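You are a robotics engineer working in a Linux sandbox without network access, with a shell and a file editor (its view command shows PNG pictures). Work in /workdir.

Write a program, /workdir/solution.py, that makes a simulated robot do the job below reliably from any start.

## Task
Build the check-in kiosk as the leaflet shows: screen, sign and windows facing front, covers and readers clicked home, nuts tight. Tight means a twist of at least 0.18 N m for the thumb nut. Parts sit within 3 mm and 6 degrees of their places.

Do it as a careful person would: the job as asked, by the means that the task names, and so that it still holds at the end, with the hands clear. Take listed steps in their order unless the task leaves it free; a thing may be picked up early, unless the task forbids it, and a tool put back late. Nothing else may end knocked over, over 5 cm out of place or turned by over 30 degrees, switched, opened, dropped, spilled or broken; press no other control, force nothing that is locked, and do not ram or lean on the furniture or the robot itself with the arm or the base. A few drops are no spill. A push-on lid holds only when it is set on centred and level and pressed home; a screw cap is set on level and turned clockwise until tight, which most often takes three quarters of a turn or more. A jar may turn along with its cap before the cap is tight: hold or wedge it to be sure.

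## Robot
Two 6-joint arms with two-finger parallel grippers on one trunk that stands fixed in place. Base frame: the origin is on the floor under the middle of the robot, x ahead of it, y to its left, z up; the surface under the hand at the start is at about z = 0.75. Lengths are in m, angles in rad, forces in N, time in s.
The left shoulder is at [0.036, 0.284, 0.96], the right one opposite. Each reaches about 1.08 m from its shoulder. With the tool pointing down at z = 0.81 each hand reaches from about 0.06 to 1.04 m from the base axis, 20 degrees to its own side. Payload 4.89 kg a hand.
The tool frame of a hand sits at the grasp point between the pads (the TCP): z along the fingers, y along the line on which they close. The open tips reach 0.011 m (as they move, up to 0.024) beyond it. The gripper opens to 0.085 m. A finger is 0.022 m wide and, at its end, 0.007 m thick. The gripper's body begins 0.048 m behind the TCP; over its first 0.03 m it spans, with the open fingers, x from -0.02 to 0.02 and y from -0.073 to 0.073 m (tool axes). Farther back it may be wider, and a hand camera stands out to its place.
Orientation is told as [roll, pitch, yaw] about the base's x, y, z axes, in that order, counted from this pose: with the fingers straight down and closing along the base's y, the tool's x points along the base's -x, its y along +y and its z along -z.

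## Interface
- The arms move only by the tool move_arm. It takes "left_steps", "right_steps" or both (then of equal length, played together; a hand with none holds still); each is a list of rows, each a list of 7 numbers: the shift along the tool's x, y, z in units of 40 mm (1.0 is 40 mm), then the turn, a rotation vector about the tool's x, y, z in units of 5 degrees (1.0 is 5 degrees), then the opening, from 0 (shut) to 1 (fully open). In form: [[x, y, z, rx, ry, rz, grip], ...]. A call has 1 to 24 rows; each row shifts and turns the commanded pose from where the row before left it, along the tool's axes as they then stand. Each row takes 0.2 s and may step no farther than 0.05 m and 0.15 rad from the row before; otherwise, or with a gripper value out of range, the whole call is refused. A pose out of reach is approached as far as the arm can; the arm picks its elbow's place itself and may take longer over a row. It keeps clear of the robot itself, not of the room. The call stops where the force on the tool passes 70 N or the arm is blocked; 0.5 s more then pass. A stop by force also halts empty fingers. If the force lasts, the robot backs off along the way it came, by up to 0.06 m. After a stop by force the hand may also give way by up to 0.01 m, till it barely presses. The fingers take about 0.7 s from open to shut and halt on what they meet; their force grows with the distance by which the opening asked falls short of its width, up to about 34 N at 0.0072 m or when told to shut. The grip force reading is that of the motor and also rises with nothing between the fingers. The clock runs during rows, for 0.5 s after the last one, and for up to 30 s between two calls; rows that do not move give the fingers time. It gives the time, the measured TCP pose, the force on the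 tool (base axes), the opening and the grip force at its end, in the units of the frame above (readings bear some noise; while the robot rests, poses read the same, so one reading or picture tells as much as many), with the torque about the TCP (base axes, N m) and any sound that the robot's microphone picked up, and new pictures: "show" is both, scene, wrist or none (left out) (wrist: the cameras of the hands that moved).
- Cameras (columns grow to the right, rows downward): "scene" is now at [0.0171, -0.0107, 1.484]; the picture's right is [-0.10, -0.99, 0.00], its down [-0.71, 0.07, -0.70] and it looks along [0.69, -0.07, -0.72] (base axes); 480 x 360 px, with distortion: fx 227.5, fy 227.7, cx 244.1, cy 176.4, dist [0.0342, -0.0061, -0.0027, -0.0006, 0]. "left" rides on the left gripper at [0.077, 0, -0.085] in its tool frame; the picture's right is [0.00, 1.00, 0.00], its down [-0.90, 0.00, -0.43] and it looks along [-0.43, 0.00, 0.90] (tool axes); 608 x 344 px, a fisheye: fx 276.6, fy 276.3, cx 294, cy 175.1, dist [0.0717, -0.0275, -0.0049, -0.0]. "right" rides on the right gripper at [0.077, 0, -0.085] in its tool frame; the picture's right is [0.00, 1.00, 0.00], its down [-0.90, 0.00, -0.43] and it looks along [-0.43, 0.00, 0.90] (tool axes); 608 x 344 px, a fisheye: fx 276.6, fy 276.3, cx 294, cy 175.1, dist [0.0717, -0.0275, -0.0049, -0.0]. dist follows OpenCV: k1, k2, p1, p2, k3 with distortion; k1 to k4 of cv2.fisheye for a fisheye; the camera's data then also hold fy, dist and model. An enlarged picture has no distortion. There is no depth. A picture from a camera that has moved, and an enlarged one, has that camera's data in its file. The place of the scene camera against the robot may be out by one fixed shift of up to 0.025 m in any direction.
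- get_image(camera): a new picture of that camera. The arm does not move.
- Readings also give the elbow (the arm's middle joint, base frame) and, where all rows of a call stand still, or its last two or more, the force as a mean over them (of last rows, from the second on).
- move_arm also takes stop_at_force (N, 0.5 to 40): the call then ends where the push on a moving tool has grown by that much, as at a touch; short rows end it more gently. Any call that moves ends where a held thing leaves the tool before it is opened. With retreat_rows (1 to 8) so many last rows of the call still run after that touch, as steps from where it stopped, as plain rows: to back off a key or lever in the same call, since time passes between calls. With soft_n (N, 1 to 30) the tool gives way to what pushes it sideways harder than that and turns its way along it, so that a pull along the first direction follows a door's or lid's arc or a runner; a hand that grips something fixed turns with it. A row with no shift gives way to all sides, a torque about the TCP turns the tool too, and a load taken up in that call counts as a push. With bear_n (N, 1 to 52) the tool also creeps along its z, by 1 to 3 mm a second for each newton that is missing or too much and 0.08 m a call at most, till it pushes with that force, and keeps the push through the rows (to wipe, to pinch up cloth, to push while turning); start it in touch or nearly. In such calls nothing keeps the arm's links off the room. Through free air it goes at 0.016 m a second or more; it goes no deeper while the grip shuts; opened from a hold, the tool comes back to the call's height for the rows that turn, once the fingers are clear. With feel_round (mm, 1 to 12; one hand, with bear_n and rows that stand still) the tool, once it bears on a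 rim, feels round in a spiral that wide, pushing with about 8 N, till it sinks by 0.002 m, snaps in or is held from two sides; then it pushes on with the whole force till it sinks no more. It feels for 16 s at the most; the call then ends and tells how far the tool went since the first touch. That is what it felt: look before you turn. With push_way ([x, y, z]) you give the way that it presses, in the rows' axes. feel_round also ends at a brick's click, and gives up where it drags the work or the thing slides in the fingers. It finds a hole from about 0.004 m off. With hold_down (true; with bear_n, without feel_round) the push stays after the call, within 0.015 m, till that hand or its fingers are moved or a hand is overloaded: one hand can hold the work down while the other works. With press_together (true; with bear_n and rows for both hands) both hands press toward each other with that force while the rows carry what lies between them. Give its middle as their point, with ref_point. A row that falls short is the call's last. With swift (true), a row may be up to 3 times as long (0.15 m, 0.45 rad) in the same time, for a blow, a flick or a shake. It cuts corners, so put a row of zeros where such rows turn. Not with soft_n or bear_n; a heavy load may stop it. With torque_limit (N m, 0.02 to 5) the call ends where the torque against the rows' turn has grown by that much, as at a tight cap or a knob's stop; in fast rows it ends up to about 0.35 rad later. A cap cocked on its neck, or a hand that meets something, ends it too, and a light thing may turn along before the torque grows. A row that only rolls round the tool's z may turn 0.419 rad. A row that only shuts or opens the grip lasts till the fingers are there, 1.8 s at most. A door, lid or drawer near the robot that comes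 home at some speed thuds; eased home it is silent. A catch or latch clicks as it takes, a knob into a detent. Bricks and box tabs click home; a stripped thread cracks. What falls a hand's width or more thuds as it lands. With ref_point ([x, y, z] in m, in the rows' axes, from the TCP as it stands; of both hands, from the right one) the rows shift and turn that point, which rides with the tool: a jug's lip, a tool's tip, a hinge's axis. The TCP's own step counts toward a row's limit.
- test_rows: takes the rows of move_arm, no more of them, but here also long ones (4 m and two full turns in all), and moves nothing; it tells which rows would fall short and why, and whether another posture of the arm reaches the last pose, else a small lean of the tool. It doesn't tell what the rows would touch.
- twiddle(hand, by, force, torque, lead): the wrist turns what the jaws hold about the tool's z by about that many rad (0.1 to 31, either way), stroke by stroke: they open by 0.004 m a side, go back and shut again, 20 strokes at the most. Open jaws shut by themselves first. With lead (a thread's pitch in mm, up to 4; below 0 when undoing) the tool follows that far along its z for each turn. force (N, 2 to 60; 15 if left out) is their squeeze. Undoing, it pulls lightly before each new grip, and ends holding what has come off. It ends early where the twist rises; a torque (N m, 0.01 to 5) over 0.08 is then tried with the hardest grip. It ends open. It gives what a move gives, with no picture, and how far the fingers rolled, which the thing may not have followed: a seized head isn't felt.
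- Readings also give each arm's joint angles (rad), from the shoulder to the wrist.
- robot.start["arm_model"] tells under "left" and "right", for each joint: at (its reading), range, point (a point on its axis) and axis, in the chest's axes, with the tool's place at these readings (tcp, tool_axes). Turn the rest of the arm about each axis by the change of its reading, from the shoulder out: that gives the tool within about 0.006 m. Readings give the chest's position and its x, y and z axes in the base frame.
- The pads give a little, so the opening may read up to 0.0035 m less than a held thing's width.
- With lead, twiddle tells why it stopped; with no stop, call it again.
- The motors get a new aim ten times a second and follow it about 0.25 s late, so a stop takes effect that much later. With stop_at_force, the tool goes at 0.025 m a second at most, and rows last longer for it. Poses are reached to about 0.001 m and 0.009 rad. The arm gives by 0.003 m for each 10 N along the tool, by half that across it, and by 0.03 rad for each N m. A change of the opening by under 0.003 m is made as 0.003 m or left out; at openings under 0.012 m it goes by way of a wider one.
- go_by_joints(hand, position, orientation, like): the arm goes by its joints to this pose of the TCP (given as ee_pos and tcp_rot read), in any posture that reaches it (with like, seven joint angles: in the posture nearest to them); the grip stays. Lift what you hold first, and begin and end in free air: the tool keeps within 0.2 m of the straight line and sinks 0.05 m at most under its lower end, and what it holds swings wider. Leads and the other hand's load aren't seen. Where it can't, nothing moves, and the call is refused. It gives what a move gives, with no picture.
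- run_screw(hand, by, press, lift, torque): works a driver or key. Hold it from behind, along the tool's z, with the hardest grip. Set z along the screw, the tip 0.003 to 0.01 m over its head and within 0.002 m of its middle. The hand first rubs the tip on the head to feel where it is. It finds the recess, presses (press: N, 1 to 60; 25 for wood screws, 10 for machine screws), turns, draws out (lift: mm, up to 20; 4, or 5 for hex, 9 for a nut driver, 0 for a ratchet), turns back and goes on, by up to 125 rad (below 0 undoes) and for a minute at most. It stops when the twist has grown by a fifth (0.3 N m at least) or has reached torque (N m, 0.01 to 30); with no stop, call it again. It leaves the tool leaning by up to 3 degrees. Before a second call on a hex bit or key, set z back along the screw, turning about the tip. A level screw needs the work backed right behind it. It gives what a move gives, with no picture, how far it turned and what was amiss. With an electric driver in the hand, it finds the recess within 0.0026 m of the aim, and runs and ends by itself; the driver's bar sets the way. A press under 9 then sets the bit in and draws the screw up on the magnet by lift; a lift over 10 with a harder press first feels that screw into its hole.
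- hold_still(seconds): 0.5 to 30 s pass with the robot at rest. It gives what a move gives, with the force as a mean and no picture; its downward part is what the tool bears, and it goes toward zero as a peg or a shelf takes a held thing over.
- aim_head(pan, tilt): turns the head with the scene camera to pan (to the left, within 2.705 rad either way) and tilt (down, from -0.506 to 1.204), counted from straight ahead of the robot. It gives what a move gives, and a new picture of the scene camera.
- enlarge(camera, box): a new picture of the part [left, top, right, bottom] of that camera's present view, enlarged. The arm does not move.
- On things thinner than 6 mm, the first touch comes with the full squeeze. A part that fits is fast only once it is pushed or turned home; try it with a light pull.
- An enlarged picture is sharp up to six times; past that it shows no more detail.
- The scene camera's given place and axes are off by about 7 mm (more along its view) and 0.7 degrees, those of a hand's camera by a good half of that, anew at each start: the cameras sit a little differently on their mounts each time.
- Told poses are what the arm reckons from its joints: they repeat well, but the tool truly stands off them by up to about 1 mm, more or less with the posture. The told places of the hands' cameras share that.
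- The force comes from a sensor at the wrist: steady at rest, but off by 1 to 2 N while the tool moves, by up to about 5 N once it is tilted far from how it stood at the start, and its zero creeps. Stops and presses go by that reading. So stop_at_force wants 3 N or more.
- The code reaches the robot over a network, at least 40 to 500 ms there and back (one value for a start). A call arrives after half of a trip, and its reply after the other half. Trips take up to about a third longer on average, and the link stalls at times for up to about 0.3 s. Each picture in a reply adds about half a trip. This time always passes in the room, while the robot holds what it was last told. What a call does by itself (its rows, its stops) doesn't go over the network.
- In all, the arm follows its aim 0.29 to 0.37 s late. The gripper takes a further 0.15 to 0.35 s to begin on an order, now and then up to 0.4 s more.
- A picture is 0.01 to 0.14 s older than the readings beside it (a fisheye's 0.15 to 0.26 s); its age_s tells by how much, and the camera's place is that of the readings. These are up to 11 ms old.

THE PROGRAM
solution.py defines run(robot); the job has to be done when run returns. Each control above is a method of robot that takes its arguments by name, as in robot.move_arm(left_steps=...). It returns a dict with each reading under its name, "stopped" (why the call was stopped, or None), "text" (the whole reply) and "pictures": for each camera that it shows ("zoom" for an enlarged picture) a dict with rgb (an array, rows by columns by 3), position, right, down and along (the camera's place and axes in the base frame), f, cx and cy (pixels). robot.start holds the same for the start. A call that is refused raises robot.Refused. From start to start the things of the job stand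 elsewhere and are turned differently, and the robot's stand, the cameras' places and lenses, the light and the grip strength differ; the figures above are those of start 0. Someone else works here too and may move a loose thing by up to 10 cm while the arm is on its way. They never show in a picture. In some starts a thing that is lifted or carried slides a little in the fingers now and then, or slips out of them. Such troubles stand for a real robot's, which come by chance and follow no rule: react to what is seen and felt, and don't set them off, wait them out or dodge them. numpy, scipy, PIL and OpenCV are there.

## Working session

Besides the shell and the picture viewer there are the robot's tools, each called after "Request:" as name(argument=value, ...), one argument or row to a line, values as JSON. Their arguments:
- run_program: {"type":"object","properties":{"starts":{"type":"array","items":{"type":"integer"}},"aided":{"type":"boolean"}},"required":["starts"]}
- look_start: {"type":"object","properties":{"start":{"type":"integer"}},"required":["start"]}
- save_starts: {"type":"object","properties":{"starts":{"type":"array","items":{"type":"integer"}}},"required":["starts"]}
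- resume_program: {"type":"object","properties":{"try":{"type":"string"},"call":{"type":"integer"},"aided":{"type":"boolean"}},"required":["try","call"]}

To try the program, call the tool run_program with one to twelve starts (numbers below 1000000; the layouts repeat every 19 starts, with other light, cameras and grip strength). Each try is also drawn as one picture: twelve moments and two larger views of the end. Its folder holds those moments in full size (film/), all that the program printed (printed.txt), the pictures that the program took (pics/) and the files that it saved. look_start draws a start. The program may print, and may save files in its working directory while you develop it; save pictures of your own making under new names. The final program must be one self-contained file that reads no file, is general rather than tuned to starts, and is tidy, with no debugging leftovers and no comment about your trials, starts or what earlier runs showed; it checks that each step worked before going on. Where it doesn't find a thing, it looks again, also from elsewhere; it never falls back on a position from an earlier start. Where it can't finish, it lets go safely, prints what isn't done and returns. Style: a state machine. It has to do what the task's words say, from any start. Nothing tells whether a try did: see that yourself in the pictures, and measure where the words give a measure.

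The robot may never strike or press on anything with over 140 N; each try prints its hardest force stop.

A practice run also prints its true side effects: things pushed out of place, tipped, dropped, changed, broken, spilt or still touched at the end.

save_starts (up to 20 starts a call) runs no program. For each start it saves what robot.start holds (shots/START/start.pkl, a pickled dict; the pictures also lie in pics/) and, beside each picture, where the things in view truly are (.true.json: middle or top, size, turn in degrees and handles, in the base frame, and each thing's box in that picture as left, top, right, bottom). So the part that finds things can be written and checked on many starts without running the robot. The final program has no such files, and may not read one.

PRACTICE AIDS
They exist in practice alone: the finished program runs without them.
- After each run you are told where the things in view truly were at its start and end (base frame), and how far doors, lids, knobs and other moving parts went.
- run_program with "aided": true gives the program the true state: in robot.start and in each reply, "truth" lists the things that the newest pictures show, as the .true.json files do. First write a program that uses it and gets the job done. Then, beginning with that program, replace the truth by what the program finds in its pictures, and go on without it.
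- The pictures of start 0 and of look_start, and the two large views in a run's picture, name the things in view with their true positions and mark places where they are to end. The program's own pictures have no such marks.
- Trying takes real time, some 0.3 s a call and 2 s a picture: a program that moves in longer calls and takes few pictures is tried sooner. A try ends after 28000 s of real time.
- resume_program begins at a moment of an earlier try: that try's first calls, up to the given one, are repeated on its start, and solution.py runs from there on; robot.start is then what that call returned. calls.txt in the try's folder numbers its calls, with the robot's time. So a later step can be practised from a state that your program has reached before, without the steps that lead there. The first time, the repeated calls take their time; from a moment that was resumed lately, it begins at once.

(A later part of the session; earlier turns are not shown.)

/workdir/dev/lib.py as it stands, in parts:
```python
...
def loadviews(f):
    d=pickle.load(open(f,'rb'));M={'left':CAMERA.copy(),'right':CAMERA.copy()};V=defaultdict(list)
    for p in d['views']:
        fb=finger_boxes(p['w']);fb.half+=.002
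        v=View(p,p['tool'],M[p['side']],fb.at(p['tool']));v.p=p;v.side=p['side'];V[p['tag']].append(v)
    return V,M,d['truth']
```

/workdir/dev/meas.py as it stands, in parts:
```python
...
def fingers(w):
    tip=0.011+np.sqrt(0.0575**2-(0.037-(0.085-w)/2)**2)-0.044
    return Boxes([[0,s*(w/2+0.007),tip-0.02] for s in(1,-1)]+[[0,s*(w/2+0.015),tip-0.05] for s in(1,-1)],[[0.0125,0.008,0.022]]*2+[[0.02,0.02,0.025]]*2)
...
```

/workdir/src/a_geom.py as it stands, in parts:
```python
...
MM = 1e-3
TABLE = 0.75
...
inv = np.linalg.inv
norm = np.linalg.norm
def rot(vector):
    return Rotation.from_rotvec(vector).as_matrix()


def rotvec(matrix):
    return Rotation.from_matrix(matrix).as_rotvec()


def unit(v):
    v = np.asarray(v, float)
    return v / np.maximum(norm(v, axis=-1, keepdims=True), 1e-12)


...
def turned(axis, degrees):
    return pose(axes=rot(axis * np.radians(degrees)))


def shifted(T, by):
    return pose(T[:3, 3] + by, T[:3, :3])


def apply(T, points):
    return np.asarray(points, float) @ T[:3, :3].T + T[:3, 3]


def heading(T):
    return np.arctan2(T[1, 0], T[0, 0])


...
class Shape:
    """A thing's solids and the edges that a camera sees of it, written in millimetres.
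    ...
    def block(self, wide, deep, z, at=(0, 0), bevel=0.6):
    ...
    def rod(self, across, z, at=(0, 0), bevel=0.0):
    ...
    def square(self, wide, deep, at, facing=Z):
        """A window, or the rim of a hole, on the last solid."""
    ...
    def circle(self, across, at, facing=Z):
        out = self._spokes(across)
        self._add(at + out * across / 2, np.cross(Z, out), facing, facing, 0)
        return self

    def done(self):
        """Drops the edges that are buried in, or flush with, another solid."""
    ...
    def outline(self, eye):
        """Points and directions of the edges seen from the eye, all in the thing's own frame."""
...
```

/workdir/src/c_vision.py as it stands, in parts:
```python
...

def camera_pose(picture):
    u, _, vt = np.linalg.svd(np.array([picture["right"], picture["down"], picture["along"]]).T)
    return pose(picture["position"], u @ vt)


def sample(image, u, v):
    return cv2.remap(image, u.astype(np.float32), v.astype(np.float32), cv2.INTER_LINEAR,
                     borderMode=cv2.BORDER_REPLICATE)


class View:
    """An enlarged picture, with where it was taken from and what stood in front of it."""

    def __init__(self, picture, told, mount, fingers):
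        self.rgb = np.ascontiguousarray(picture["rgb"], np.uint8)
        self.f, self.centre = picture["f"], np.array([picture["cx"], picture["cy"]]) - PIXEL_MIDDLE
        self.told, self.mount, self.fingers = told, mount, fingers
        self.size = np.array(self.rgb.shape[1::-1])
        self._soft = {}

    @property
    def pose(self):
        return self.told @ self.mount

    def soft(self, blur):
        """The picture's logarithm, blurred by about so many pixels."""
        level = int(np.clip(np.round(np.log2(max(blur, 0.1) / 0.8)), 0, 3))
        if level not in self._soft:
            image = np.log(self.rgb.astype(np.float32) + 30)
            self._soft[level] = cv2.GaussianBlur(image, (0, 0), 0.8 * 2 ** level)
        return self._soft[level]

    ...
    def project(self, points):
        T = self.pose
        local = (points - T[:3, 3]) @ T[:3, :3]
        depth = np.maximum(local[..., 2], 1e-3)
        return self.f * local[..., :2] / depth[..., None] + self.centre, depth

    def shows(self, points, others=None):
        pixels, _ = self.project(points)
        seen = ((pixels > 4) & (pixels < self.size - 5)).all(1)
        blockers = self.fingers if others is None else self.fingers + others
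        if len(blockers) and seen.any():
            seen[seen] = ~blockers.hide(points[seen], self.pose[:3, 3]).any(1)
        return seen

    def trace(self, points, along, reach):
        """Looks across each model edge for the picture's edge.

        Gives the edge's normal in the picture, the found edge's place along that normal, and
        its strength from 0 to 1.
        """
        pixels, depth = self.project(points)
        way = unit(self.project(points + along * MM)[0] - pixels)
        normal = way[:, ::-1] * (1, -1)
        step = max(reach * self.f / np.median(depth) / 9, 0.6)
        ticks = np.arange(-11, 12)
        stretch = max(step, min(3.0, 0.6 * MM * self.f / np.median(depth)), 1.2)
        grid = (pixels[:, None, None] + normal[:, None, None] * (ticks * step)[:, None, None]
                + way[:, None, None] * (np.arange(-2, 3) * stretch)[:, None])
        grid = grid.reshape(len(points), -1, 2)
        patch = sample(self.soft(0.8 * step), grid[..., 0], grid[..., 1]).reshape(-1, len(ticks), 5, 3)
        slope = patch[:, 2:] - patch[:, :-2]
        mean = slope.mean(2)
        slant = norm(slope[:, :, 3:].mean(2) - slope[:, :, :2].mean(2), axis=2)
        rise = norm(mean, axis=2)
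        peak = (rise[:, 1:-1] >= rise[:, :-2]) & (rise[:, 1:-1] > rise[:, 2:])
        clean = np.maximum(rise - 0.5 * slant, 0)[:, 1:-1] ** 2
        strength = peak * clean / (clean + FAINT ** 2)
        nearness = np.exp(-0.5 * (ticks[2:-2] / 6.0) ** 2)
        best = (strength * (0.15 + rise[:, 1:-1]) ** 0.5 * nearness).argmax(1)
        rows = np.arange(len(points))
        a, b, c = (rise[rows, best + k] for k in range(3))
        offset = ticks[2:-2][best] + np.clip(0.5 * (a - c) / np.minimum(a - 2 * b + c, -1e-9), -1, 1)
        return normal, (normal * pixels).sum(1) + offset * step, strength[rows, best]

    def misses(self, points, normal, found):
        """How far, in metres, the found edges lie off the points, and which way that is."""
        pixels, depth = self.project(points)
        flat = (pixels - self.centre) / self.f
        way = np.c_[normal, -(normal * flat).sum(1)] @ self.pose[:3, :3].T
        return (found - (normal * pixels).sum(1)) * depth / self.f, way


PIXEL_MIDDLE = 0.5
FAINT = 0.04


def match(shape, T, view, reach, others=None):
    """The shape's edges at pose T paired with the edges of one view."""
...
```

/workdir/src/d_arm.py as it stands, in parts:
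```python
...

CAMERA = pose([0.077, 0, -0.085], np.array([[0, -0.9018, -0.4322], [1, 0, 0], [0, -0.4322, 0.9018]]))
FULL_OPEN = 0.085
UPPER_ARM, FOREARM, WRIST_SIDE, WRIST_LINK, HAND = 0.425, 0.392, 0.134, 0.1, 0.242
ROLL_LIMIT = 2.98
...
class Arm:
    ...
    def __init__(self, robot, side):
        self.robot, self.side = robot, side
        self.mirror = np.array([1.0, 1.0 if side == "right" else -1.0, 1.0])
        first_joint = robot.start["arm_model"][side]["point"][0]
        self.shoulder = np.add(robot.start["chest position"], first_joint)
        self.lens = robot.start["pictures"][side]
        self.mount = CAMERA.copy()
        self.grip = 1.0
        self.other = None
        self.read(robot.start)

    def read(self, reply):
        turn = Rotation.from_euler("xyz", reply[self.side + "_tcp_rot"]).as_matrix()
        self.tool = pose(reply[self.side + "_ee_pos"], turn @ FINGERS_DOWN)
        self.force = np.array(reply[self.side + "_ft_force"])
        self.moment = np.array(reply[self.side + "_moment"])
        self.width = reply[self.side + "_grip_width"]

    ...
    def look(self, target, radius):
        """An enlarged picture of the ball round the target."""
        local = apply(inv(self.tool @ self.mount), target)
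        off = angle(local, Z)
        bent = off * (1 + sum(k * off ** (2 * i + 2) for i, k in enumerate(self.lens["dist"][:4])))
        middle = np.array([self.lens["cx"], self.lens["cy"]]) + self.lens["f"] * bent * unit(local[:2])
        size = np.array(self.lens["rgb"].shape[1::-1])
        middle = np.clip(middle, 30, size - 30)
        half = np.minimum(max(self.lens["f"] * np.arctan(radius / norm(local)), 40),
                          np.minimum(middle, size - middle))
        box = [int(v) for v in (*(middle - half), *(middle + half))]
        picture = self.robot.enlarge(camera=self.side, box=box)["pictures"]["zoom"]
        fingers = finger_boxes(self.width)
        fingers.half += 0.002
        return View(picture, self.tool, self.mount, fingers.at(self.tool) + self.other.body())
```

View /workdir/v/a.png

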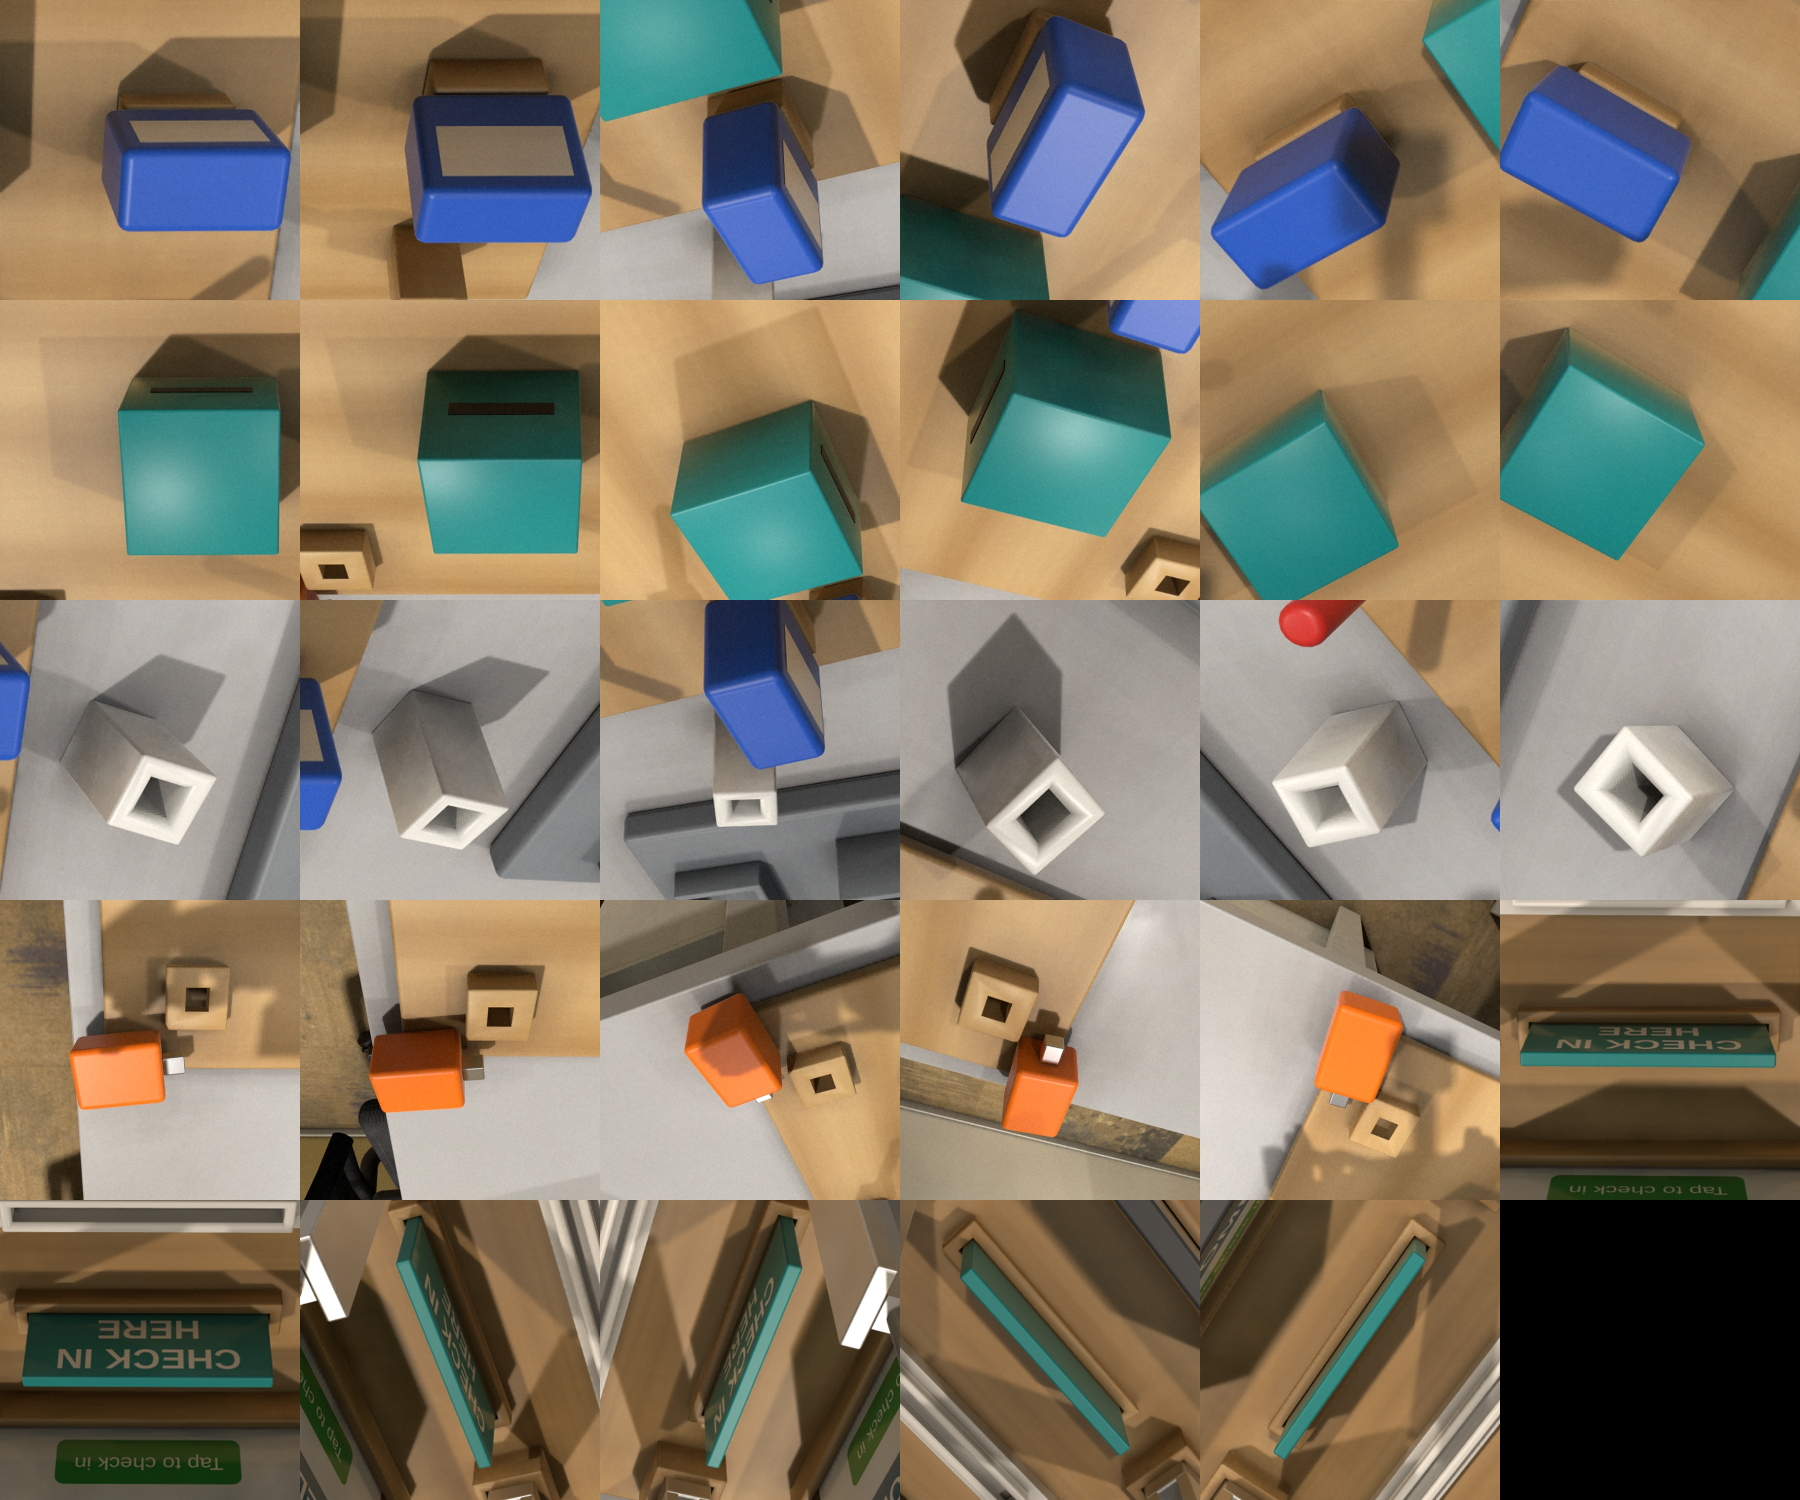

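```bash
cd /workdir && cat > src/b_models.py <<'E'


# ---------------------------------------------------------------- the things of the job

BOX_TURNS = Rotation.create_group("O").as_matrix()
HALF_TURN = [np.eye(3), rot(Z * np.pi)]
QUARTER_TURNS = [rot(Z * k * np.pi / 2) for k in range(4)]
ROUND = [rot(Z * k * np.pi / 6) for k in range(12)]


def either_way_up(turns):
    return turns + [turn @ rot(X * np.pi) for turn in turns]


class Kind:
    """One sort of thing.

    colour: its top against the base plate, as (red over green, blue over green, brightness)
    in logarithms, with how far each may be off. same: the turns that change nothing about it.
    face: the patch (middle, normal, width, height) whose print or hole tells which way it faces.
    rack: the size of the rack that it comes in. grips: (points, closing axes) for the pads.
    """

    def __init__(self, name, shape, colour, same=(np.eye(3),), face=None, rack=None, grips=None):
        self.name, self.shape, self.face, self.grips = name, shape.done(), face, grips
        self.colour = np.array(colour)
        self.round = len(same) >= len(ROUND)
        self.same = [self.turn(R) for R in same]
        self.rack = rack and Shape().block(*rack[:2], (0, rack[2])).solids
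        self.alike = []
        for R in BOX_TURNS:
            fits = np.allclose(np.abs(R) @ shape.size, shape.size, atol=2.5 * MM)
            keeps_up = face is not None and face[1][2] == 0 and R[2, 2] < 0.5
            known = any(np.allclose(A[:3, :3] @ S, R) for A in self.alike for S in same)
            if fits and not known and not keeps_up and (face is not None or R[2, 2] > -0.5):
                self.alike.append(self.turn(R))

    def turn(self, R):
        return pose(self.shape.mid - R @ self.shape.mid, R)

    def resting(self, R, height=TABLE):
        """Its pose at this orientation, with its middle over the origin and its foot at that height."""
        middle = R @ self.shape.mid
        foot = (self.shape.solids.corners() @ R[2]).min()
        return pose((-middle[0], -middle[1], height - foot), R)

    def rests(self):
        """The orientations in which it stands or lies on a level top, upright first."""
        found = []
        for R in sorted(BOX_TURNS, key=lambda R: -R[2, 2]):
            on_end = abs(R[2, 0]) > 0.5 and self.shape.size[0] > 0.04 + self.shape.size[1]
            if not on_end and not any(np.allclose(R[2] @ S[:3, :3], A[2]) for A in found for S in self.same):
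                found.append(R)
        return found


def base_shape():
    shape = Shape(5).block(260, 200, (0, 14), bevel=1.5).block(199.6, 37.8, (14, 26), (0, 68.2), 0.8)
    for x, wide in ((-70, 51.1), (0, 63.1), (70, 51.1)):
        shape.square(wide, 29.1, (x, 68.2, 25))
    for x in (-92, 92):
        shape.block(32.2, 30.3, (14, 42), (x, 0), 0.8).square(24.3, 22.3, (x, 0, 41))
    shape.block(43.7, 43.7, (14, 18.7), (-94, -66)).rod(10, (18.7, 45), (-94, -66), 0.8)
    shape.block(28.4, 21.4, (14, 25), (-22, -66), 1).square(12.4, 5.3, (-22, -66, 24))
    shape.block(23.4, 23.4, (14, 25), (42, -66), 1).square(9.3, 9.3, (42, -66, 24))
    return shape.block(30.8, 30.8, (14, 24), (96, -66), 0.8).square(22.8, 22.8, (96, -66, 23))


def post_shape():
    shape = Shape(3).block(24, 22, (0, 28)).block(10.2, 10.8, (28, 150), bevel=0.1)
    for y in (-8.1, 8.1):
        shape.block(23.6, 5.4, (28, 150), (0, y), 0.2)
    return shape.rod(6, (150, 172), bevel=0.8)


GREY = ((0.05, -0.05, 0.0), (0.2, 0.25, 9.0))
WHITE = ((0.08, -0.08, 0.6), (0.12, 0.15, 0.5))
BLACK = ((0.05, -0.05, -0.5), (0.15, 0.15, 0.4))
WOOD = ((0.3, -0.4, 0.2), (0.15, 0.2, 0.6))
TEAL = ((-0.7, -0.1, -0.1), (0.35, 0.15, 0.6))

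BASE = Kind("base", base_shape(), GREY)
TRAY = Kind("parts board", Shape(8).block(238, 298, (0, 9), bevel=1), WOOD, HALF_TURN)
EMPTY_RACK = Kind("empty rack", Shape(2).block(28, 28, (0, 13), bevel=1.5).square(10, 10, (0, 0, 13)),
                  WOOD, QUARTER_TURNS)
LEAFLET = Kind("leaflet", Shape(10).block(420, 4, (0, 297)), GREY)
PACK = Kind("power pack", Shape(2).block(62, 28, (0, 30)),
            ((-0.45, -0.45, 0.0), (0.3, 0.25, 0.6)), either_way_up(HALF_TURN))
BLOCK = Kind("ballast block", Shape(2).block(50, 28, (0, 30)), GREY, either_way_up(HALF_TURN))
COVER = Kind("ballast cover", Shape(3).block(207, 45, (0, 36)), WHITE, HALF_TURN)
POST = Kind("post", post_shape(), GREY, HALF_TURN, rack=(38, 36, 20))
SILL = Kind("sill", Shape(3).block(146, 20, (0, 16), bevel=1).block(172, 9, (0, 16), bevel=1),
            BLACK, either_way_up(HALF_TURN))
TABLET = Kind("tablet", Shape(3).block(172, 9, (0, 105), bevel=1), BLACK,
              face=((0, -4.5, 60), -Y, 140, 60), rack=(190, 24, 16))
RAIL = Kind("rail", Shape(3).block(216, 24, (0, 12), bevel=0.1).circle(7.9, (-92, 0, 12))
            .circle(7.9, (92, 0, 12)).block(108, 14.4, (12, 21), bevel=1).square(100.5, 6.4, (0, 0, 20)),
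            WHITE, HALF_TURN)
SIGN = Kind("sign", Shape(3).block(100, 6, (0, 46)), TEAL,
            face=((0, -3, 30), -Y, 80, 20), rack=(116, 20, 12))
NUT = Kind("thumb nut", Shape(2).rod(27.6, (0, 15)).circle(6.5, (0, 0, 15)).circle(6.5, (0, 0, 0), -Z),
           BLACK, either_way_up(ROUND))
HOLDER = Kind("stylus holder", Shape(2).block(22, 22, (0, 40)).square(11, 11, (0, 0, 38)), WHITE,
              QUARTER_TURNS, face=((0, 0, 40), Z, 16, 16))
ROLL = Kind("label roll", Shape(2).rod(38, (0, 28)).circle(12, (0, 0, 28)).circle(12, (0, 0, 0), -Z),
            WHITE, either_way_up(ROUND))
STYLUS = Kind("stylus", Shape(3).rod(9, (0, 95), bevel=1), ((1.0, 0.0, -0.3), (0.4, 0.2, 0.6)),
              either_way_up(ROUND), rack=(22, 22, 30))
ORANGE = Kind("orange reader", Shape(2).block(9, 9, (0, 10), bevel=0.1).block(30, 28, (10, 52), bevel=2),
              ((0.65, -0.6, 0.2), (0.3, 0.35, 0.6)), face=((0, -14, 34), -Y, 24, 30))
BLUE = Kind("blue reader", Shape(2).block(12, 5, (0, 10), bevel=0.1).block(44, 24, (10, 46), bevel=2)
            .square(34, 17, (0, -12, 30.3), -Y), ((-0.3, 0.5, -0.1), (0.25, 0.3, 0.6)),
            face=((0, -12, 28), -Y, 38, 26), rack=(32, 24, 10))
PRINTER = Kind("printer cover", Shape(2).block(51, 51, (0, 40)).square(34, 5.3, (0, -25.5, 18.3), -Y),
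               TEAL, face=((0, -25.5, 18.3), -Y, 36, 14))
E
python - <<'E'
s=open('/workdir/src/c_vision.py').read()
s=s.replace('''def camera_pose(picture):
    u, _, vt = np.linalg.svd(np.array([picture["right"], picture["down"], picture["along"]]).T)
    return pose(picture["position"], u @ vt)


''','''FAINT = 0.04


''')
s=s.replace('''PIXEL_MIDDLE = 0.5
FAINT = 0.04


''','').replace("- PIXEL_MIDDLE","- 0.5")
s=s.replace('''    def __init__(self, picture, told, mount, fingers):''','''    def __init__(self, picture, tool, camera, fingers):''')
s=s.replace("self.told, self.mount, self.fingers = told, mount, fingers","self.tool, self.camera, self.fingers = tool, camera, fingers")
s=s.replace("return self.told @ self.mount","return self.tool @ self.camera.mount")
s=s.replace('''class View:''','''class Camera:
    """A hand camera's place on the tool, and how the base plate's colour looks to it."""

    def __init__(self):
        self.mount = CAMERA.copy()
        self.plate = np.log([150.0, 150.0, 150.0])


class View:''')
s=s.replace("FAINT = 0.04\n","CAMERA = pose([0.077, 0, -0.085], np.array([[0, -0.9018, -0.4322], [1, 0, 0], [0, -0.4322, 0.9018]]))\nFAINT = 0.04\n",1)
s=s.replace('''    def trace(self''','''    def colours(self, points):
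        pixels, _ = self.project(points)
        return sample(self.soft(0.8), pixels[:, :1], pixels[:, 1:])[:, 0]

    def trace(self''')
s+='''

def matches(shape, T, views, reach, others=None):
    pairs = ((view, match(shape, T, view, reach, others)) for view in views)
    return [(view, *pair) for view, pair in pairs if pair is not None]


def agreement(shape, T, views, others=None):
    """The share of the shape's visible edges that the views bear out, and how many are visible."""
    hits = []
    for view, points, normal, found, strength, _ in matches(shape, T, views, 1.2 * MM, others):
        points = apply(T, points)
        slack = 0.4 * MM + 0.7 * view.project(points)[1] / view.f
        hits.append(strength * np.exp(-0.5 * (view.misses(points, normal, found)[0] / slack) ** 2))
    hits = np.concatenate(hits + [[]])
    return hits.sum() / (len(hits) + 5), len(hits)


def fit(shape, T, views, reaches, others=None, spread=(20, 20, 20, 20, 20, 20), axes=np.eye(3), camera=None):
    """The pose near T that lays the shape's edges on those of the views.

    The edges are sought within each of the reaches (mm) in turn. The spread tells how far the
    pose may be off along and about the axes (mm and degrees). Given a camera, its mount is
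    fitted too.
    """
    first = T
    frame = np.kron(np.eye(2), axes)
    belief = frame @ np.diag(np.multiply(spread, [MM] * 3 + [np.pi / 180] * 3) ** -2.0) @ frame.T
    for reach in reaches:
        pairs = matches(shape, T, views, reach * MM, others)
        for _ in range(3):
            middle = apply(T, shape.mid)
            drift = np.r_[middle - apply(first, shape.mid), rotvec(T[:3, :3] @ first[:3, :3].T)]
            H, g = np.diag([0.0] * 6 + [1e4] * 6), np.r_[-belief @ drift, np.zeros(6)]
            H[:6, :6] = belief
            for view, points, normal, found, strength, _ in pairs:
                points, eye = apply(T, points), view.pose
                miss, way = view.misses(points, normal, found)
                J = np.c_[way, np.cross(points - middle, way), np.zeros((len(way), 6))]
                if camera is not None:
                    J[:, 6:] = -np.c_[way @ eye[:3, :3], np.cross(points - eye[:3, 3], way) @ eye[:3, :3]]
                noise = 0.1 * MM + 0.3 * norm(middle - eye[:3, 3]) / view.f
                weight = strength / (1 + (miss / (0.3 * reach * MM)) ** 2) ** 2 * shape.spacing / 15 / noise ** 2
                H += J.T @ (J * weight[:, None])
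                g += J.T @ (weight * miss)
            step = np.linalg.solve(H, g)
            T = pose(middle + step[:3], rot(step[3:6])) @ pose(-middle) @ T
            if camera is not None:
                camera.mount = camera.mount @ pose(step[6:9], rot(step[9:]))
    return T


def tint(logs):
    """Red over green, blue over green, and brightness."""
    return np.stack([logs[..., 0] - logs[..., 1], logs[..., 2] - logs[..., 1], logs.mean(-1)], -1)


def print_contrast(kind, T, views, others):
    """How much the patch that should carry the print varies in colour; None if it isn't seen."""
    middle, normal, wide, high = kind.face
    a, b = (v.reshape(-1, 1) for v in np.mgrid[-0.5:0.5:17j, -0.5:0.5:17j])
    points = apply(T, (middle + a * wide * X + b * high * np.cross(normal, X)) * MM)
    values, weights = [], []
    for view in views:
        square_on = unit(view.pose[:3, 3] - points.mean(0)) @ T[:3, :3] @ normal
        seen = view.shows(points, others)
        if square_on > 0.3 and seen.mean() > 0.7:
            values.append(norm(view.colours(points[seen]).std(0)))
            weights.append(square_on ** 2)
    return np.average(values, weights=weights) if values else None


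# ---------------------------------------------------------------- searching the table

class Relief:
    """The edges and colours that several views agree on, level by level above the table."""

    CELL, STEP, WAYS, MARGIN = 2 * MM, 3 * MM, 12, 0.2

    def __init__(self, views, low, high):
        self.views, self.low = views, np.array(low)
        self.cells = np.ceil((np.array(high) - low) / self.CELL).astype(int)
        self.pad = round(self.MARGIN / self.CELL)
        self.levels = {}

    def level(self, k):
        if k not in self.levels:
            total = np.zeros((*self.cells[::-1], 6), np.float32)
            for view in self.views:
                self._lay(view, TABLE + k * self.STEP, total)
            count = total[..., 5] + 0.3
            turn = np.arange(self.WAYS) * 2 * np.pi / self.WAYS
            edges = [(total[..., 0] * np.cos(t) + total[..., 1] * np.sin(t)) / count for t in turn]
            edges = [np.pad(np.clip(e * 8 + 0.5, 0, 7).astype(np.uint8), self.pad).ravel() for e in edges]
            self.levels[k] = edges, tint(total[..., 2:5] / (count[..., None] - 0.299))
        return self.levels[k]

    def _lay(self, view, height, total):
        eye, fine = view.pose, self.CELL / 2
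        corners = np.array([(0, 0), (1, 0), (0, 1), (1, 1)]) * view.size
        rays = np.c_[(corners - view.centre) / view.f, np.ones(4)] @ eye[:3, :3].T
        ground = eye[:2, 3] + rays[:, :2] * (eye[2, 3] - height) / np.maximum(-rays[:, 2:], 0.2)
        first = np.clip((ground.min(0) - self.low) // self.CELL, 0, self.cells).astype(int)
        last = np.clip((ground.max(0) - self.low) // self.CELL, 0, self.cells).astype(int)
        if (last - first).min() < 2 or eye[2, 3] < height + 0.08:
            return
        origin = np.r_[self.low + first * self.CELL - fine / 2, height]
        lens = np.array([[view.f, 0, view.centre[0]], [0, view.f, view.centre[1]], [0, 0, 1]])
        plane = lens @ eye[:3, :3].T @ np.c_[X * fine, Y * fine, origin - eye[:3, 3]]
        size, flags = tuple(last - first), cv2.INTER_LINEAR | cv2.WARP_INVERSE_MAP
        flat = cv2.warpPerspective(view.soft(0.8), plane, tuple(2 * (last - first)), flags=flags,
                                   borderMode=cv2.BORDER_REPLICATE)
        gx, gy = (cv2.Sobel(flat, -1, dx, 1 - dx, scale=0.25) for dx in (1, 0))
        xx, yy, xy = (cv2.transform(a * b, np.ones((1, 3))) for a, b in ((gx, gx), (gy, gy), (gx, gy)))
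        lines = cv2.merge([yy - xx, -2 * xy]) / (xx + yy + (1.5 * FAINT) ** 2)[..., None]
        lines, flat = (cv2.resize(v, size, interpolation=cv2.INTER_AREA) for v in (lines, flat))
        clear = cv2.warpPerspective(view.clear, plane @ np.diag([2, 2, 1]), size, flags=flags)
        layer = np.dstack([lines, flat - view.camera.plate.astype(np.float32), np.ones_like(clear)])
        total[first[1]:last[1], first[0]:last[0]] += layer * clear[..., None]

    def search(self, kind, poses, count):
        """The likeliest places for a thing that rests in one of these poses, turned any way."""
        shape, wide = kind.shape, self.cells[0] + 2 * self.pad
        length = self.cells[1] * wide
        best = np.zeros(self.cells[::-1], np.float32)
        which = np.zeros((*self.cells[::-1], 2), np.int16)
        for n, T in enumerate(poses):
            points, along, _ = shape.outline(apply(inv(T), 3 * Z))
            points, along = apply(T, points), along @ T[:3, :3].T
            chosen = np.flatnonzero(np.abs(along[:, 2]) < 0.6)
            chosen = chosen[np.linspace(0, len(chosen) - 1, 36).round().astype(int)]
            points, along = points[chosen], along[chosen]
            levels = [self.level(k) for k in np.round((points[:, 2] - TABLE) / self.STEP).astype(int)]
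            spins = sum(np.allclose(S[:3, :3] @ T[2, :3], T[2, :3]) for S in kind.same)
            step = np.degrees(3 * MM / norm(points[:, :2], axis=1).max())
            top, top_yaw = np.zeros(length, np.uint8), np.zeros(length, np.int16)
            for yaw in np.arange(0, 360 / spins, max(round(step), 1), dtype=int):
                cells = np.round(apply(turned(Z, yaw), points)[:, :2] / self.CELL).astype(int)
                starts = (cells[:, 1] + self.pad) * wide + cells[:, 0]
                ways = (np.arctan2(along[:, 1], along[:, 0]) + np.radians(yaw)) / np.pi * self.WAYS
                votes = np.zeros(length, np.uint8)
                for (edges, _), way, start in zip(levels, ways.round().astype(int) % self.WAYS, starts):
                    votes += edges[way][start:start + length]
                np.putmask(top_yaw, votes > top, yaw)
                np.maximum(top, votes, out=top)
            top, top_yaw = (v.reshape(-1, wide)[:, self.pad:-self.pad] for v in (top, top_yaw))
            tints = cv2.blur(levels[np.argsort(points[:, 2])[18]][1], (3, 3))
            off = (((tints - kind.colour[0]) / kind.colour[1]) ** 2).sum(2)
            score = top * (0.4 + 0.6 * np.exp(-off / 8))
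            better = score > best
            best[better], which[better, 0], which[better, 1] = score[better], n, top_yaw[better]
        found = []
        for _ in range(count):
            row, column = np.unravel_index(best.argmax(), best.shape)
            n, yaw = which[row, column]
            place = self.low + np.array([column, row]) * self.CELL
            found.append((best[row, column], shifted(turned(Z, yaw) @ poses[n], np.r_[place, 0])))
            cv2.circle(best, (int(column), int(row)), 7, 0, -1)
        return found
'''
s=s.replace('''        self._soft = {}

    @property''','''        self._soft = {}
        self.clear = np.ones(self.rgb.shape[:2], np.float32)
        for corners in fingers.corners().reshape(-1, 8, 3):
            pixels, depth = self.project(corners)
            if depth.min() > 0.01:
                cv2.fillConvexPoly(self.clear, cv2.convexHull(pixels.astype(np.int32)), 0)

    @property''',1)
open('/workdir/src/c_vision.py','w').write(s)
s=open('/workdir/src/d_arm.py').read()
s=s.replace(s[s.index("CAMERA = pose("):s.index("FULL_OPEN")],"")
s=s.replace("self.mount = CAMERA.copy()","self.camera = Camera()").replace("self.tool @ self.mount","self.tool @ self.camera.mount").replace("View(picture, self.tool, self.mount,","View(picture, self.tool, self.camera,")
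open('/workdir/src/d_arm.py','w').write(s)
s=open('/workdir/dev/lib.py').read()
s=s.replace("M={'left':CAMERA.copy(),'right':CAMERA.copy()}","M={'left':Camera(),'right':Camera()}")
open('/workdir/dev/lib.py','w').write(s)
E
cat > dev/t1.py <<'E'
exec(open('/workdir/dev/lib.py').read())
for st in sys.argv[1:]:
    V,M,truth=loadviews(f'runs/008_start{st}/pics.pkl');b=[t for t in truth if t['name']=='kiosk base'][0]
    t0=time.time()
    for side in M:
        vs=[v for v in V['survey'] if v.side==side]
        R=Relief(vs,(.4,-.35),(1.0,.3))
        c=R.search(BASE,[BASE.resting(np.eye(3))],3)
        print(st,side,[(round(s),T[:2,3],round(np.degrees(heading(T)))) for s,T in c[:2]],b['centre'][:2],b['yaw'],round(time.time()-t0,1))
        cv=[v for v in V['calib'] if v.side==side]
        T=c[0][1]
        T=fit(BASE.shape,T,cv,[10,8,8,6,4,3,2,1.5,1],camera=M[side],spread=(20,20,20,.05,.05,20))
        print('   ',T[:3,3]*1e3,np.degrees(heading(T)).round(1),agreement(BASE.shape,T,cv),(M[side].mount[:3,3]-CAMERA[:3,3])*1e3,np.degrees(rotvec(CAMERA[:3,:3].T@M[side].mount[:3,:3])),round(time.time()-t0,1))
E
python dev/t1.py 0 1 4
```

```text
0 left [(166, array([ 0.704, -0.122]), -177), (138, array([ 0.694, -0.112]), -177)] [0.702, -0.128] -177.0 0.8
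    [ 703.58  -125.33   751.468] -176.1 (np.float64(0.574946233544101), 5051) [-2.736 -5.881  1.442] [ 0.527  0.321 -0.696] 1.5
0 right [(186, array([ 0.712, -0.124]), -177), (116, array([ 0.698, -0.126]), -177)] [0.702, -0.128] -177.0 2.1
    [ 710.348 -123.503  750.305] -177.0 (np.float64(0.3398378305436861), 5130) [ -6.049 -10.276  -2.719] [1.111 1.455 0.925] 2.8
1 left [(186, array([0.7 , 0.07]), -95), (125, array([0.698, 0.086]), -97)] [0.702, 0.069] -95.0 0.6
    [702.81   69.061 750.137] -94.8 (np.float64(0.7536789743241176), 5083) [-1.505  2.378 -4.217] [-0.054 -0.424 -0.296] 1.3
1 right [(158, array([0.706, 0.064]), -94), (107, array([0.702, 0.002]), -95)] [0.702, 0.069] -95.0 1.8
    [701.39   69.993 750.735] -94.5 (np.float64(0.7591819323257409), 5027) [ 5.748  2.744 -1.407] [-0.046  0.04  -0.205] 2.5
4 left [(156, array([0.724, 0.   ]), 92), (111, array([ 0.728, -0.056]), 92)] [0.723, -0.002] 92.0 0.6
    [722.859  -1.579 748.557] 91.8 (np.float64(0.797927456428474), 5100) [ 2.964  4.051 -7.707] [ 0.193 -0.307  0.301] 1.3
4 right [(184, array([0.726, 0.008]), 92), (115, array([ 0.728, -0.022]), 93)] [0.723, -0.002] 92.0 1.8
    [726.14    3.117 751.956] 91.3 (np.float64(0.4011760114533456), 5066) [-2.396  3.072 -0.25 ] [ 0.32  -1.2    0.392] 2.5
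```

```bash
cd /workdir && python - <<'E'
s=open('/workdir/src/c_vision.py').read()
a=s.index("def fit(shape");b=s.index("def tint(")
s=s[:a]+'''def around(T, middle, axes, spans, steps):
    """Poses near T: shifted along two axes and turned about a third (mm and degrees)."""
    ticks = [np.arange(-(span // step), span // step + 1) * step for span, step in zip(spans, steps)]
    shifts = (ticks[0][:, None, None] * axes[0] + ticks[1][:, None] * axes[1]).reshape(-1, 3) * MM
    poses = np.array([pose(middle) @ turned(axes[2], turn) @ pose(-middle) @ T for turn in ticks[2]])
    poses = np.repeat(poses[:, None], len(shifts), 1)
    poses[..., :3, 3] += shifts
    return poses.reshape(-1, 4, 4)


def hunt(shape, poses, views, blur, others=None):
    """The one of these poses whose edges the views, blurred by so many mm, bear out best."""
    T, votes = poses[len(poses) // 2], np.zeros(len(poses))
    for view in views:
        points, along, _ = shape.outline(apply(inv(T), view.pose[:3, 3]))
        seen = np.flatnonzero(view.shows(apply(T, points), others))
        if len(seen) < 3:
            continue
        seen = seen[::len(seen) // 150 + 1]
        ends = np.r_[points[seen], points[seen] + along[seen] * MM]
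        pixels, depth = view.project(ends @ poses[:, :3, :3].transpose(0, 2, 1) + poses[:, None, :3, 3])
        pixels, ahead = np.split(pixels, 2, 1)
        u, v = np.moveaxis(unit(ahead - pixels), 2, 0)
        sigma = max(blur * MM * view.f / np.median(depth), 0.8)
        lines = line_map(cv2.GaussianBlur(view.soft(0.8), (0, 0), sigma), FAINT / sigma)
        lines = sample(lines * view.clear[..., None], pixels[..., 0], pixels[..., 1])
        votes += (lines[..., 0] * (u * u - v * v) + lines[..., 1] * 2 * u * v).sum(1)
    return poses[votes.argmax()]


def belief(spread, axes=np.eye(3)):
    """The weight of knowing a pose within so many mm along, and degrees about, the axes."""
    frame = np.kron(np.eye(2), axes)
    return frame @ np.diag(np.multiply(spread, [MM] * 3 + [np.pi / 180] * 3) ** -2.0) @ frame.T


FREE = belief((20, 20, 20, 20, 20, 20))
LEVEL = belief((20, 20, 20, 0.05, 0.05, 20))


def solve(shape, T, pairs, reach, first, weight, camera=None):
    """Moves T, and the camera on its mount if one is given, to close the gaps between paired edges."""
    for _ in range(3):
        middle = apply(T, shape.mid)
        drift = np.r_[middle - apply(first, shape.mid), rotvec(T[:3, :3] @ first[:3, :3].T)]
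        H, g = np.eye(12) * 1e4, np.r_[-weight @ drift, np.zeros(6)]
        H[:6, :6] = weight
        for view, points, normal, found, strength, _ in pairs:
            points, eye = apply(T, points), view.pose
            miss, way = view.misses(points, normal, found)
            J = np.c_[way, np.cross(points - middle, way), np.zeros((len(way), 6))]
            if camera is not None:
                J[:, 6:] = -np.c_[way @ eye[:3, :3], np.cross(points - eye[:3, 3], way) @ eye[:3, :3]]
            noise = 0.1 * MM + 0.3 * norm(middle - eye[:3, 3]) / view.f
            trust = strength / (1 + (miss / (0.3 * reach)) ** 2) ** 2 * shape.spacing / 15 / noise ** 2
            H += J.T @ (J * trust[:, None])
            g += J.T @ (trust * miss)
        step = np.linalg.solve(H, g)
        T = pose(middle + step[:3], rot(step[3:6])) @ pose(-middle) @ T
        if camera is not None:
            camera.mount = camera.mount @ pose(step[6:9], rot(step[9:]))
    return T


def fit(shape, T, views, reaches, others=None, weight=FREE, first=None, camera=None):
    """The pose near T that lays the shape's edges on those found within each reach (mm) in turn."""
    first = T if first is None else first
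    for reach in np.multiply(reaches, MM):
        T = solve(shape, T, matches(shape, T, views, reach, others), reach, first, weight, camera)
    return T


def calibrate(camera, views, T):
    """Finds how a camera truly sits on its hand from views of the base; gives the base's pose."""
    shape, pairs = BASE.shape, []
    for view in views:
        seen = hunt(shape, around(T, T[:3, 3], (X, Y, Z), (24, 24, 2), (1.5, 1.5, 1)), [view], 0.8)
        pairs += matches(shape, fit(shape, seen, [view], (3, 2, 2, 1.5)), [view], 1.5 * MM)
    for reach in (0.1, 0.02, 0.005):
        T = solve(shape, T, pairs, reach, T, LEVEL, camera)
    T = fit(shape, T, views, (2, 1.5, 1, 1), weight=LEVEL, camera=camera)
    plate = apply(T, np.mgrid[-60:61:10, -35:36:10, 14:15].reshape(3, -1).T * MM)
    camera.plate = np.median(np.concatenate([view.colours(plate) for view in views]), 0)
    return T


'''+s[b:]
a=s.index("        gx, gy = (cv2.Sobel(flat");b=s.index("        lines, flat = (cv2.resize")
s=s[:a]+"        lines = line_map(flat, 1.5 * FAINT)\n"+s[b:]
s=s.replace('''class Camera:''','''def line_map(image, faint):
    """Each pixel's edge as a vector at twice its angle, at most 1 long."""
    gx, gy = (cv2.Sobel(image, -1, dx, 1 - dx, scale=0.25) for dx in (1, 0))
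    xx, yy, xy = (cv2.transform(a * b, np.ones((1, 3))) for a, b in ((gx, gx), (gy, gy), (gx, gy)))
    return cv2.merge([yy - xx, -2 * xy]) / (xx + yy + faint ** 2)[..., None]


class Camera:''')
open('/workdir/src/c_vision.py','w').write(s)
E
cat > dev/t1.py <<'E'
exec(open('/workdir/dev/lib.py').read())
for st in sys.argv[1:]:
    V,M,truth=loadviews(f'runs/008_start{st}/pics.pkl');b=[t for t in truth if t['name']=='kiosk base'][0]
    t0=time.time();out={}
    for side in M:
        vs=[v for v in V['survey'] if v.side==side]
        R=Relief(vs,(.4,-.35),(1.0,.3))
        c=R.search(BASE,[BASE.resting(np.eye(3))],3)
        cv=[v for v in V['calib'] if v.side==side]
        T=calibrate(M[side],cv,c[0][1]);out[side]=(M[side].mount,M[side].plate,T)
        print(st,side,[round(s) for s,_ in c],(T[:3,3]*1e3-[b['centre'][0]*1e3,b['centre'][1]*1e3,750]).round(1),(np.degrees(heading(T))-b['yaw']).round(1),[round(agreement(BASE.shape,T,[v])[0],2).item() for v in cv],((M[side].mount[:3,3]-CAMERA[:3,3])*1e3).round(1),np.degrees(rotvec(CAMERA[:3,:3].T@M[side].mount[:3,:3])).round(1),np.exp(M[side].plate).round()-30,round(time.time()-t0,1))
    pickle.dump(out,open(f'runs/008_start{st}/cal.pkl','wb'))
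E
python dev/t1.py 0 1 2 3 4 7 9 11 12 15 16 18
```

```text
0 left [166, 138, 129] [ 1.1  0.7 -0.9] 0.3 [0.79, 0.77, 0.81, 0.78, 0.78, 0.8, 0.82] [ 1.  -5.6  4.4] [ 0.1 -0.2 -0.2] [ 97. 102. 108.] 2.3
0 right [186, 116, 115] [ 0.5  0.3 -0.3] 0.1 [0.76, 0.77, 0.77, 0.77, 0.75, 0.74, 0.78] [ 6.1 -2.7 -1.8] [ 0.4 -0.  -0.1] [ 85.  95. 102.] 4.3
1 left [186, 125, 116] [0.8 0.1 0.1] 0.2 [0.79, 0.75, 0.75, 0.8, 0.73, 0.63, 0.8] [-1.7  2.4 -4.2] [-0.  -0.4 -0.3] [98. 95. 91.] 2.2
1 right [158, 107, 103] [-0.6  1.   0.8] 0.6 [0.77, 0.81, 0.77, 0.7, 0.77, 0.61, 0.8] [ 5.6  2.1 -1.6] [-0.   0.2 -0.3] [103. 104. 104.] 4.1
2 left [163, 114, 110] [-0.8  0.  -0. ] 0.4 [0.78, 0.78, 0.81, 0.77, 0.76, 0.79, 0.83] [ 2.6 -0.5 -7.8] [-0.1  0.2 -0.2] [103. 108. 115.] 1.9
2 right [174, 119, 113] [-0.5  0.5  0.1] 0.6 [0.77, 0.76, 0.79, 0.78, 0.74, 0.77, 0.81] [-6.5  1.2  4.3] [ 0.2  0.2 -0.3] [91. 92. 94.] 3.7
3 left [189, 124, 122] [0.4 0.8 0.4] 0.6 [0.75, 0.75, 0.73, 0.8, 0.76, 0.71, 0.74] [-3.4  1.7  2.8] [ 0.1  0.5 -0.4] [126. 126. 131.] 1.9
3 right [174, 134, 106] [ 0.7  1.  -0.2] 0.4 [0.77, 0.78, 0.78, 0.8, 0.77, 0.64, 0.81] [-5.3 -4.9  3.7] [ 0.2  0.6 -0.1] [108. 114. 118.] 3.7
4 left [156, 111, 102] [-0.1  0.4 -1.5] -0.2 [0.83, 0.79, 0.81, 0.82, 0.76, 0.77, 0.78] [ 2.9  4.  -7.6] [ 0.2 -0.3  0.3] [ 94.  99. 103.] 1.9
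4 right [184, 115, 114] [0.5 0.6 0.6] -0.2 [0.77, 0.77, 0.77, 0.82, 0.79, 0.74, 0.76] [ 0.3 -7.   0.1] [ 0.3 -0.3  0.2] [84. 91. 95.] 3.8
7 left [182, 132, 120] [-0.9 -0.4 -0.9] 0.2 [0.76, 0.76, 0.85, 0.79, 0.73, 0.8, 0.81] [0.2 2.1 0.5] [-0.2  0.1  0.2] [136. 133. 131.] 1.9
7 right [195, 117, 112] [-0.7  0.9  0.2] -0.0 [0.74, 0.73, 0.82, 0.75, 0.72, 0.72, 0.77] [ 2.5 -1.2 -3.2] [-0.  -0.1  0. ] [111. 112. 111.] 3.9
9 left [155, 116, 112] [-0.8 -0.3 -0.3] -0.8 [0.77, 0.75, 0.81, 0.74, 0.7, 0.78] [0.8 2.5 0.7] [ 0.9 -0.1  0.4] [101. 106. 101.] 1.7
9 right [180, 117, 117] [ 0.3  1.  -0.3] -0.4 [0.73, 0.71, 0.77, 0.73, 0.74, 0.69, 0.75] [-2.9  1.4  1.9] [0.7 0.1 0.5] [ 98. 100.  97.] 3.5
11 left [175, 117, 110] [ 0.7  0.6 -0.7] -0.5 [0.78, 0.76, 0.75, 0.82, 0.82, 0.76, 0.79] [ 4.  -1.4  8. ] [-0.3 -0.5  0.2] [106. 112. 113.] 1.9
11 right [188, 129, 116] [-0.5 -0.4 -0.5] -0.6 [0.72, 0.74, 0.74, 0.72, 0.76, 0.73, 0.73] [-2.6  4.2 -0.1] [ 0.7 -0.4  0.1] [93. 96. 94.] 3.7
12 left [183, 110, 108] [ 0.1 -0.  -0.8] 0.1 [0.8, 0.79, 0.79, 0.83, 0.79, 0.79, 0.78] [ 1.4 -2.2 -5. ] [0.2 0.2 0.2] [104. 105. 104.] 1.9
12 right [151, 102, 97] [-1.6 -0.3  1.2] -1.3 [0.45, 0.42, 0.42, 0.53, 0.39, 0.45, 0.39] [-3.   9.6 -5.1] [-0.1 -1.5  0.5] [103. 105. 103.] 3.7
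15 left [187, 137, 125] [-0.5 -0.2 -0.5] -0.1 [0.81, 0.74, 0.78, 0.75, 0.67, 0.8] [ 6.6 -2.4  0.3] [ 0.3 -0.2  0.1] [104. 111. 117.] 1.7
15 right [197, 134, 127] [-0.1  0.3  0. ] -0.4 [0.76, 0.77, 0.76, 0.82, 0.77, 0.71, 0.79] [ 4.6 -0.9 -0.3] [ 0.2 -0.2  0.4] [ 91.  98. 102.] 3.5
16 left [195, 135, 126] [-0.3  0.5 -0.6] 0.5 [0.8, 0.75, 0.76, 0.8, 0.82, 0.76, 0.81] [-1.3 -2.5  4.4] [ 0.  -0.1 -0.1] [107. 103.  99.] 1.8
16 right [185, 116, 113] [-0.6  1.7 -1. ] 0.5 [0.79, 0.69, 0.72, 0.82, 0.83, 0.69, 0.79] [-0.2 -3.1 -2.8] [ 0.1  0.4 -0.2] [106. 105. 103.] 3.6
18 left [164, 113, 110] [-0.2 -1.1  0.1] 0.1 [0.83, 0.8, 0.77, 0.81, 0.76, 0.82, 0.8] [-2.2  3.8  2.3] [ 0.3  0.2 -0. ] [101. 109. 119.] 1.8
18 right [178, 108, 105] [ 0.7 -0.4 -0. ] 0.6 [0.75, 0.82, 0.82, 0.82, 0.79, 0.81, 0.82] [ 1.6  0.2 -3.9] [-0.   0.4 -0.3] [109. 112. 120.] 3.7
```

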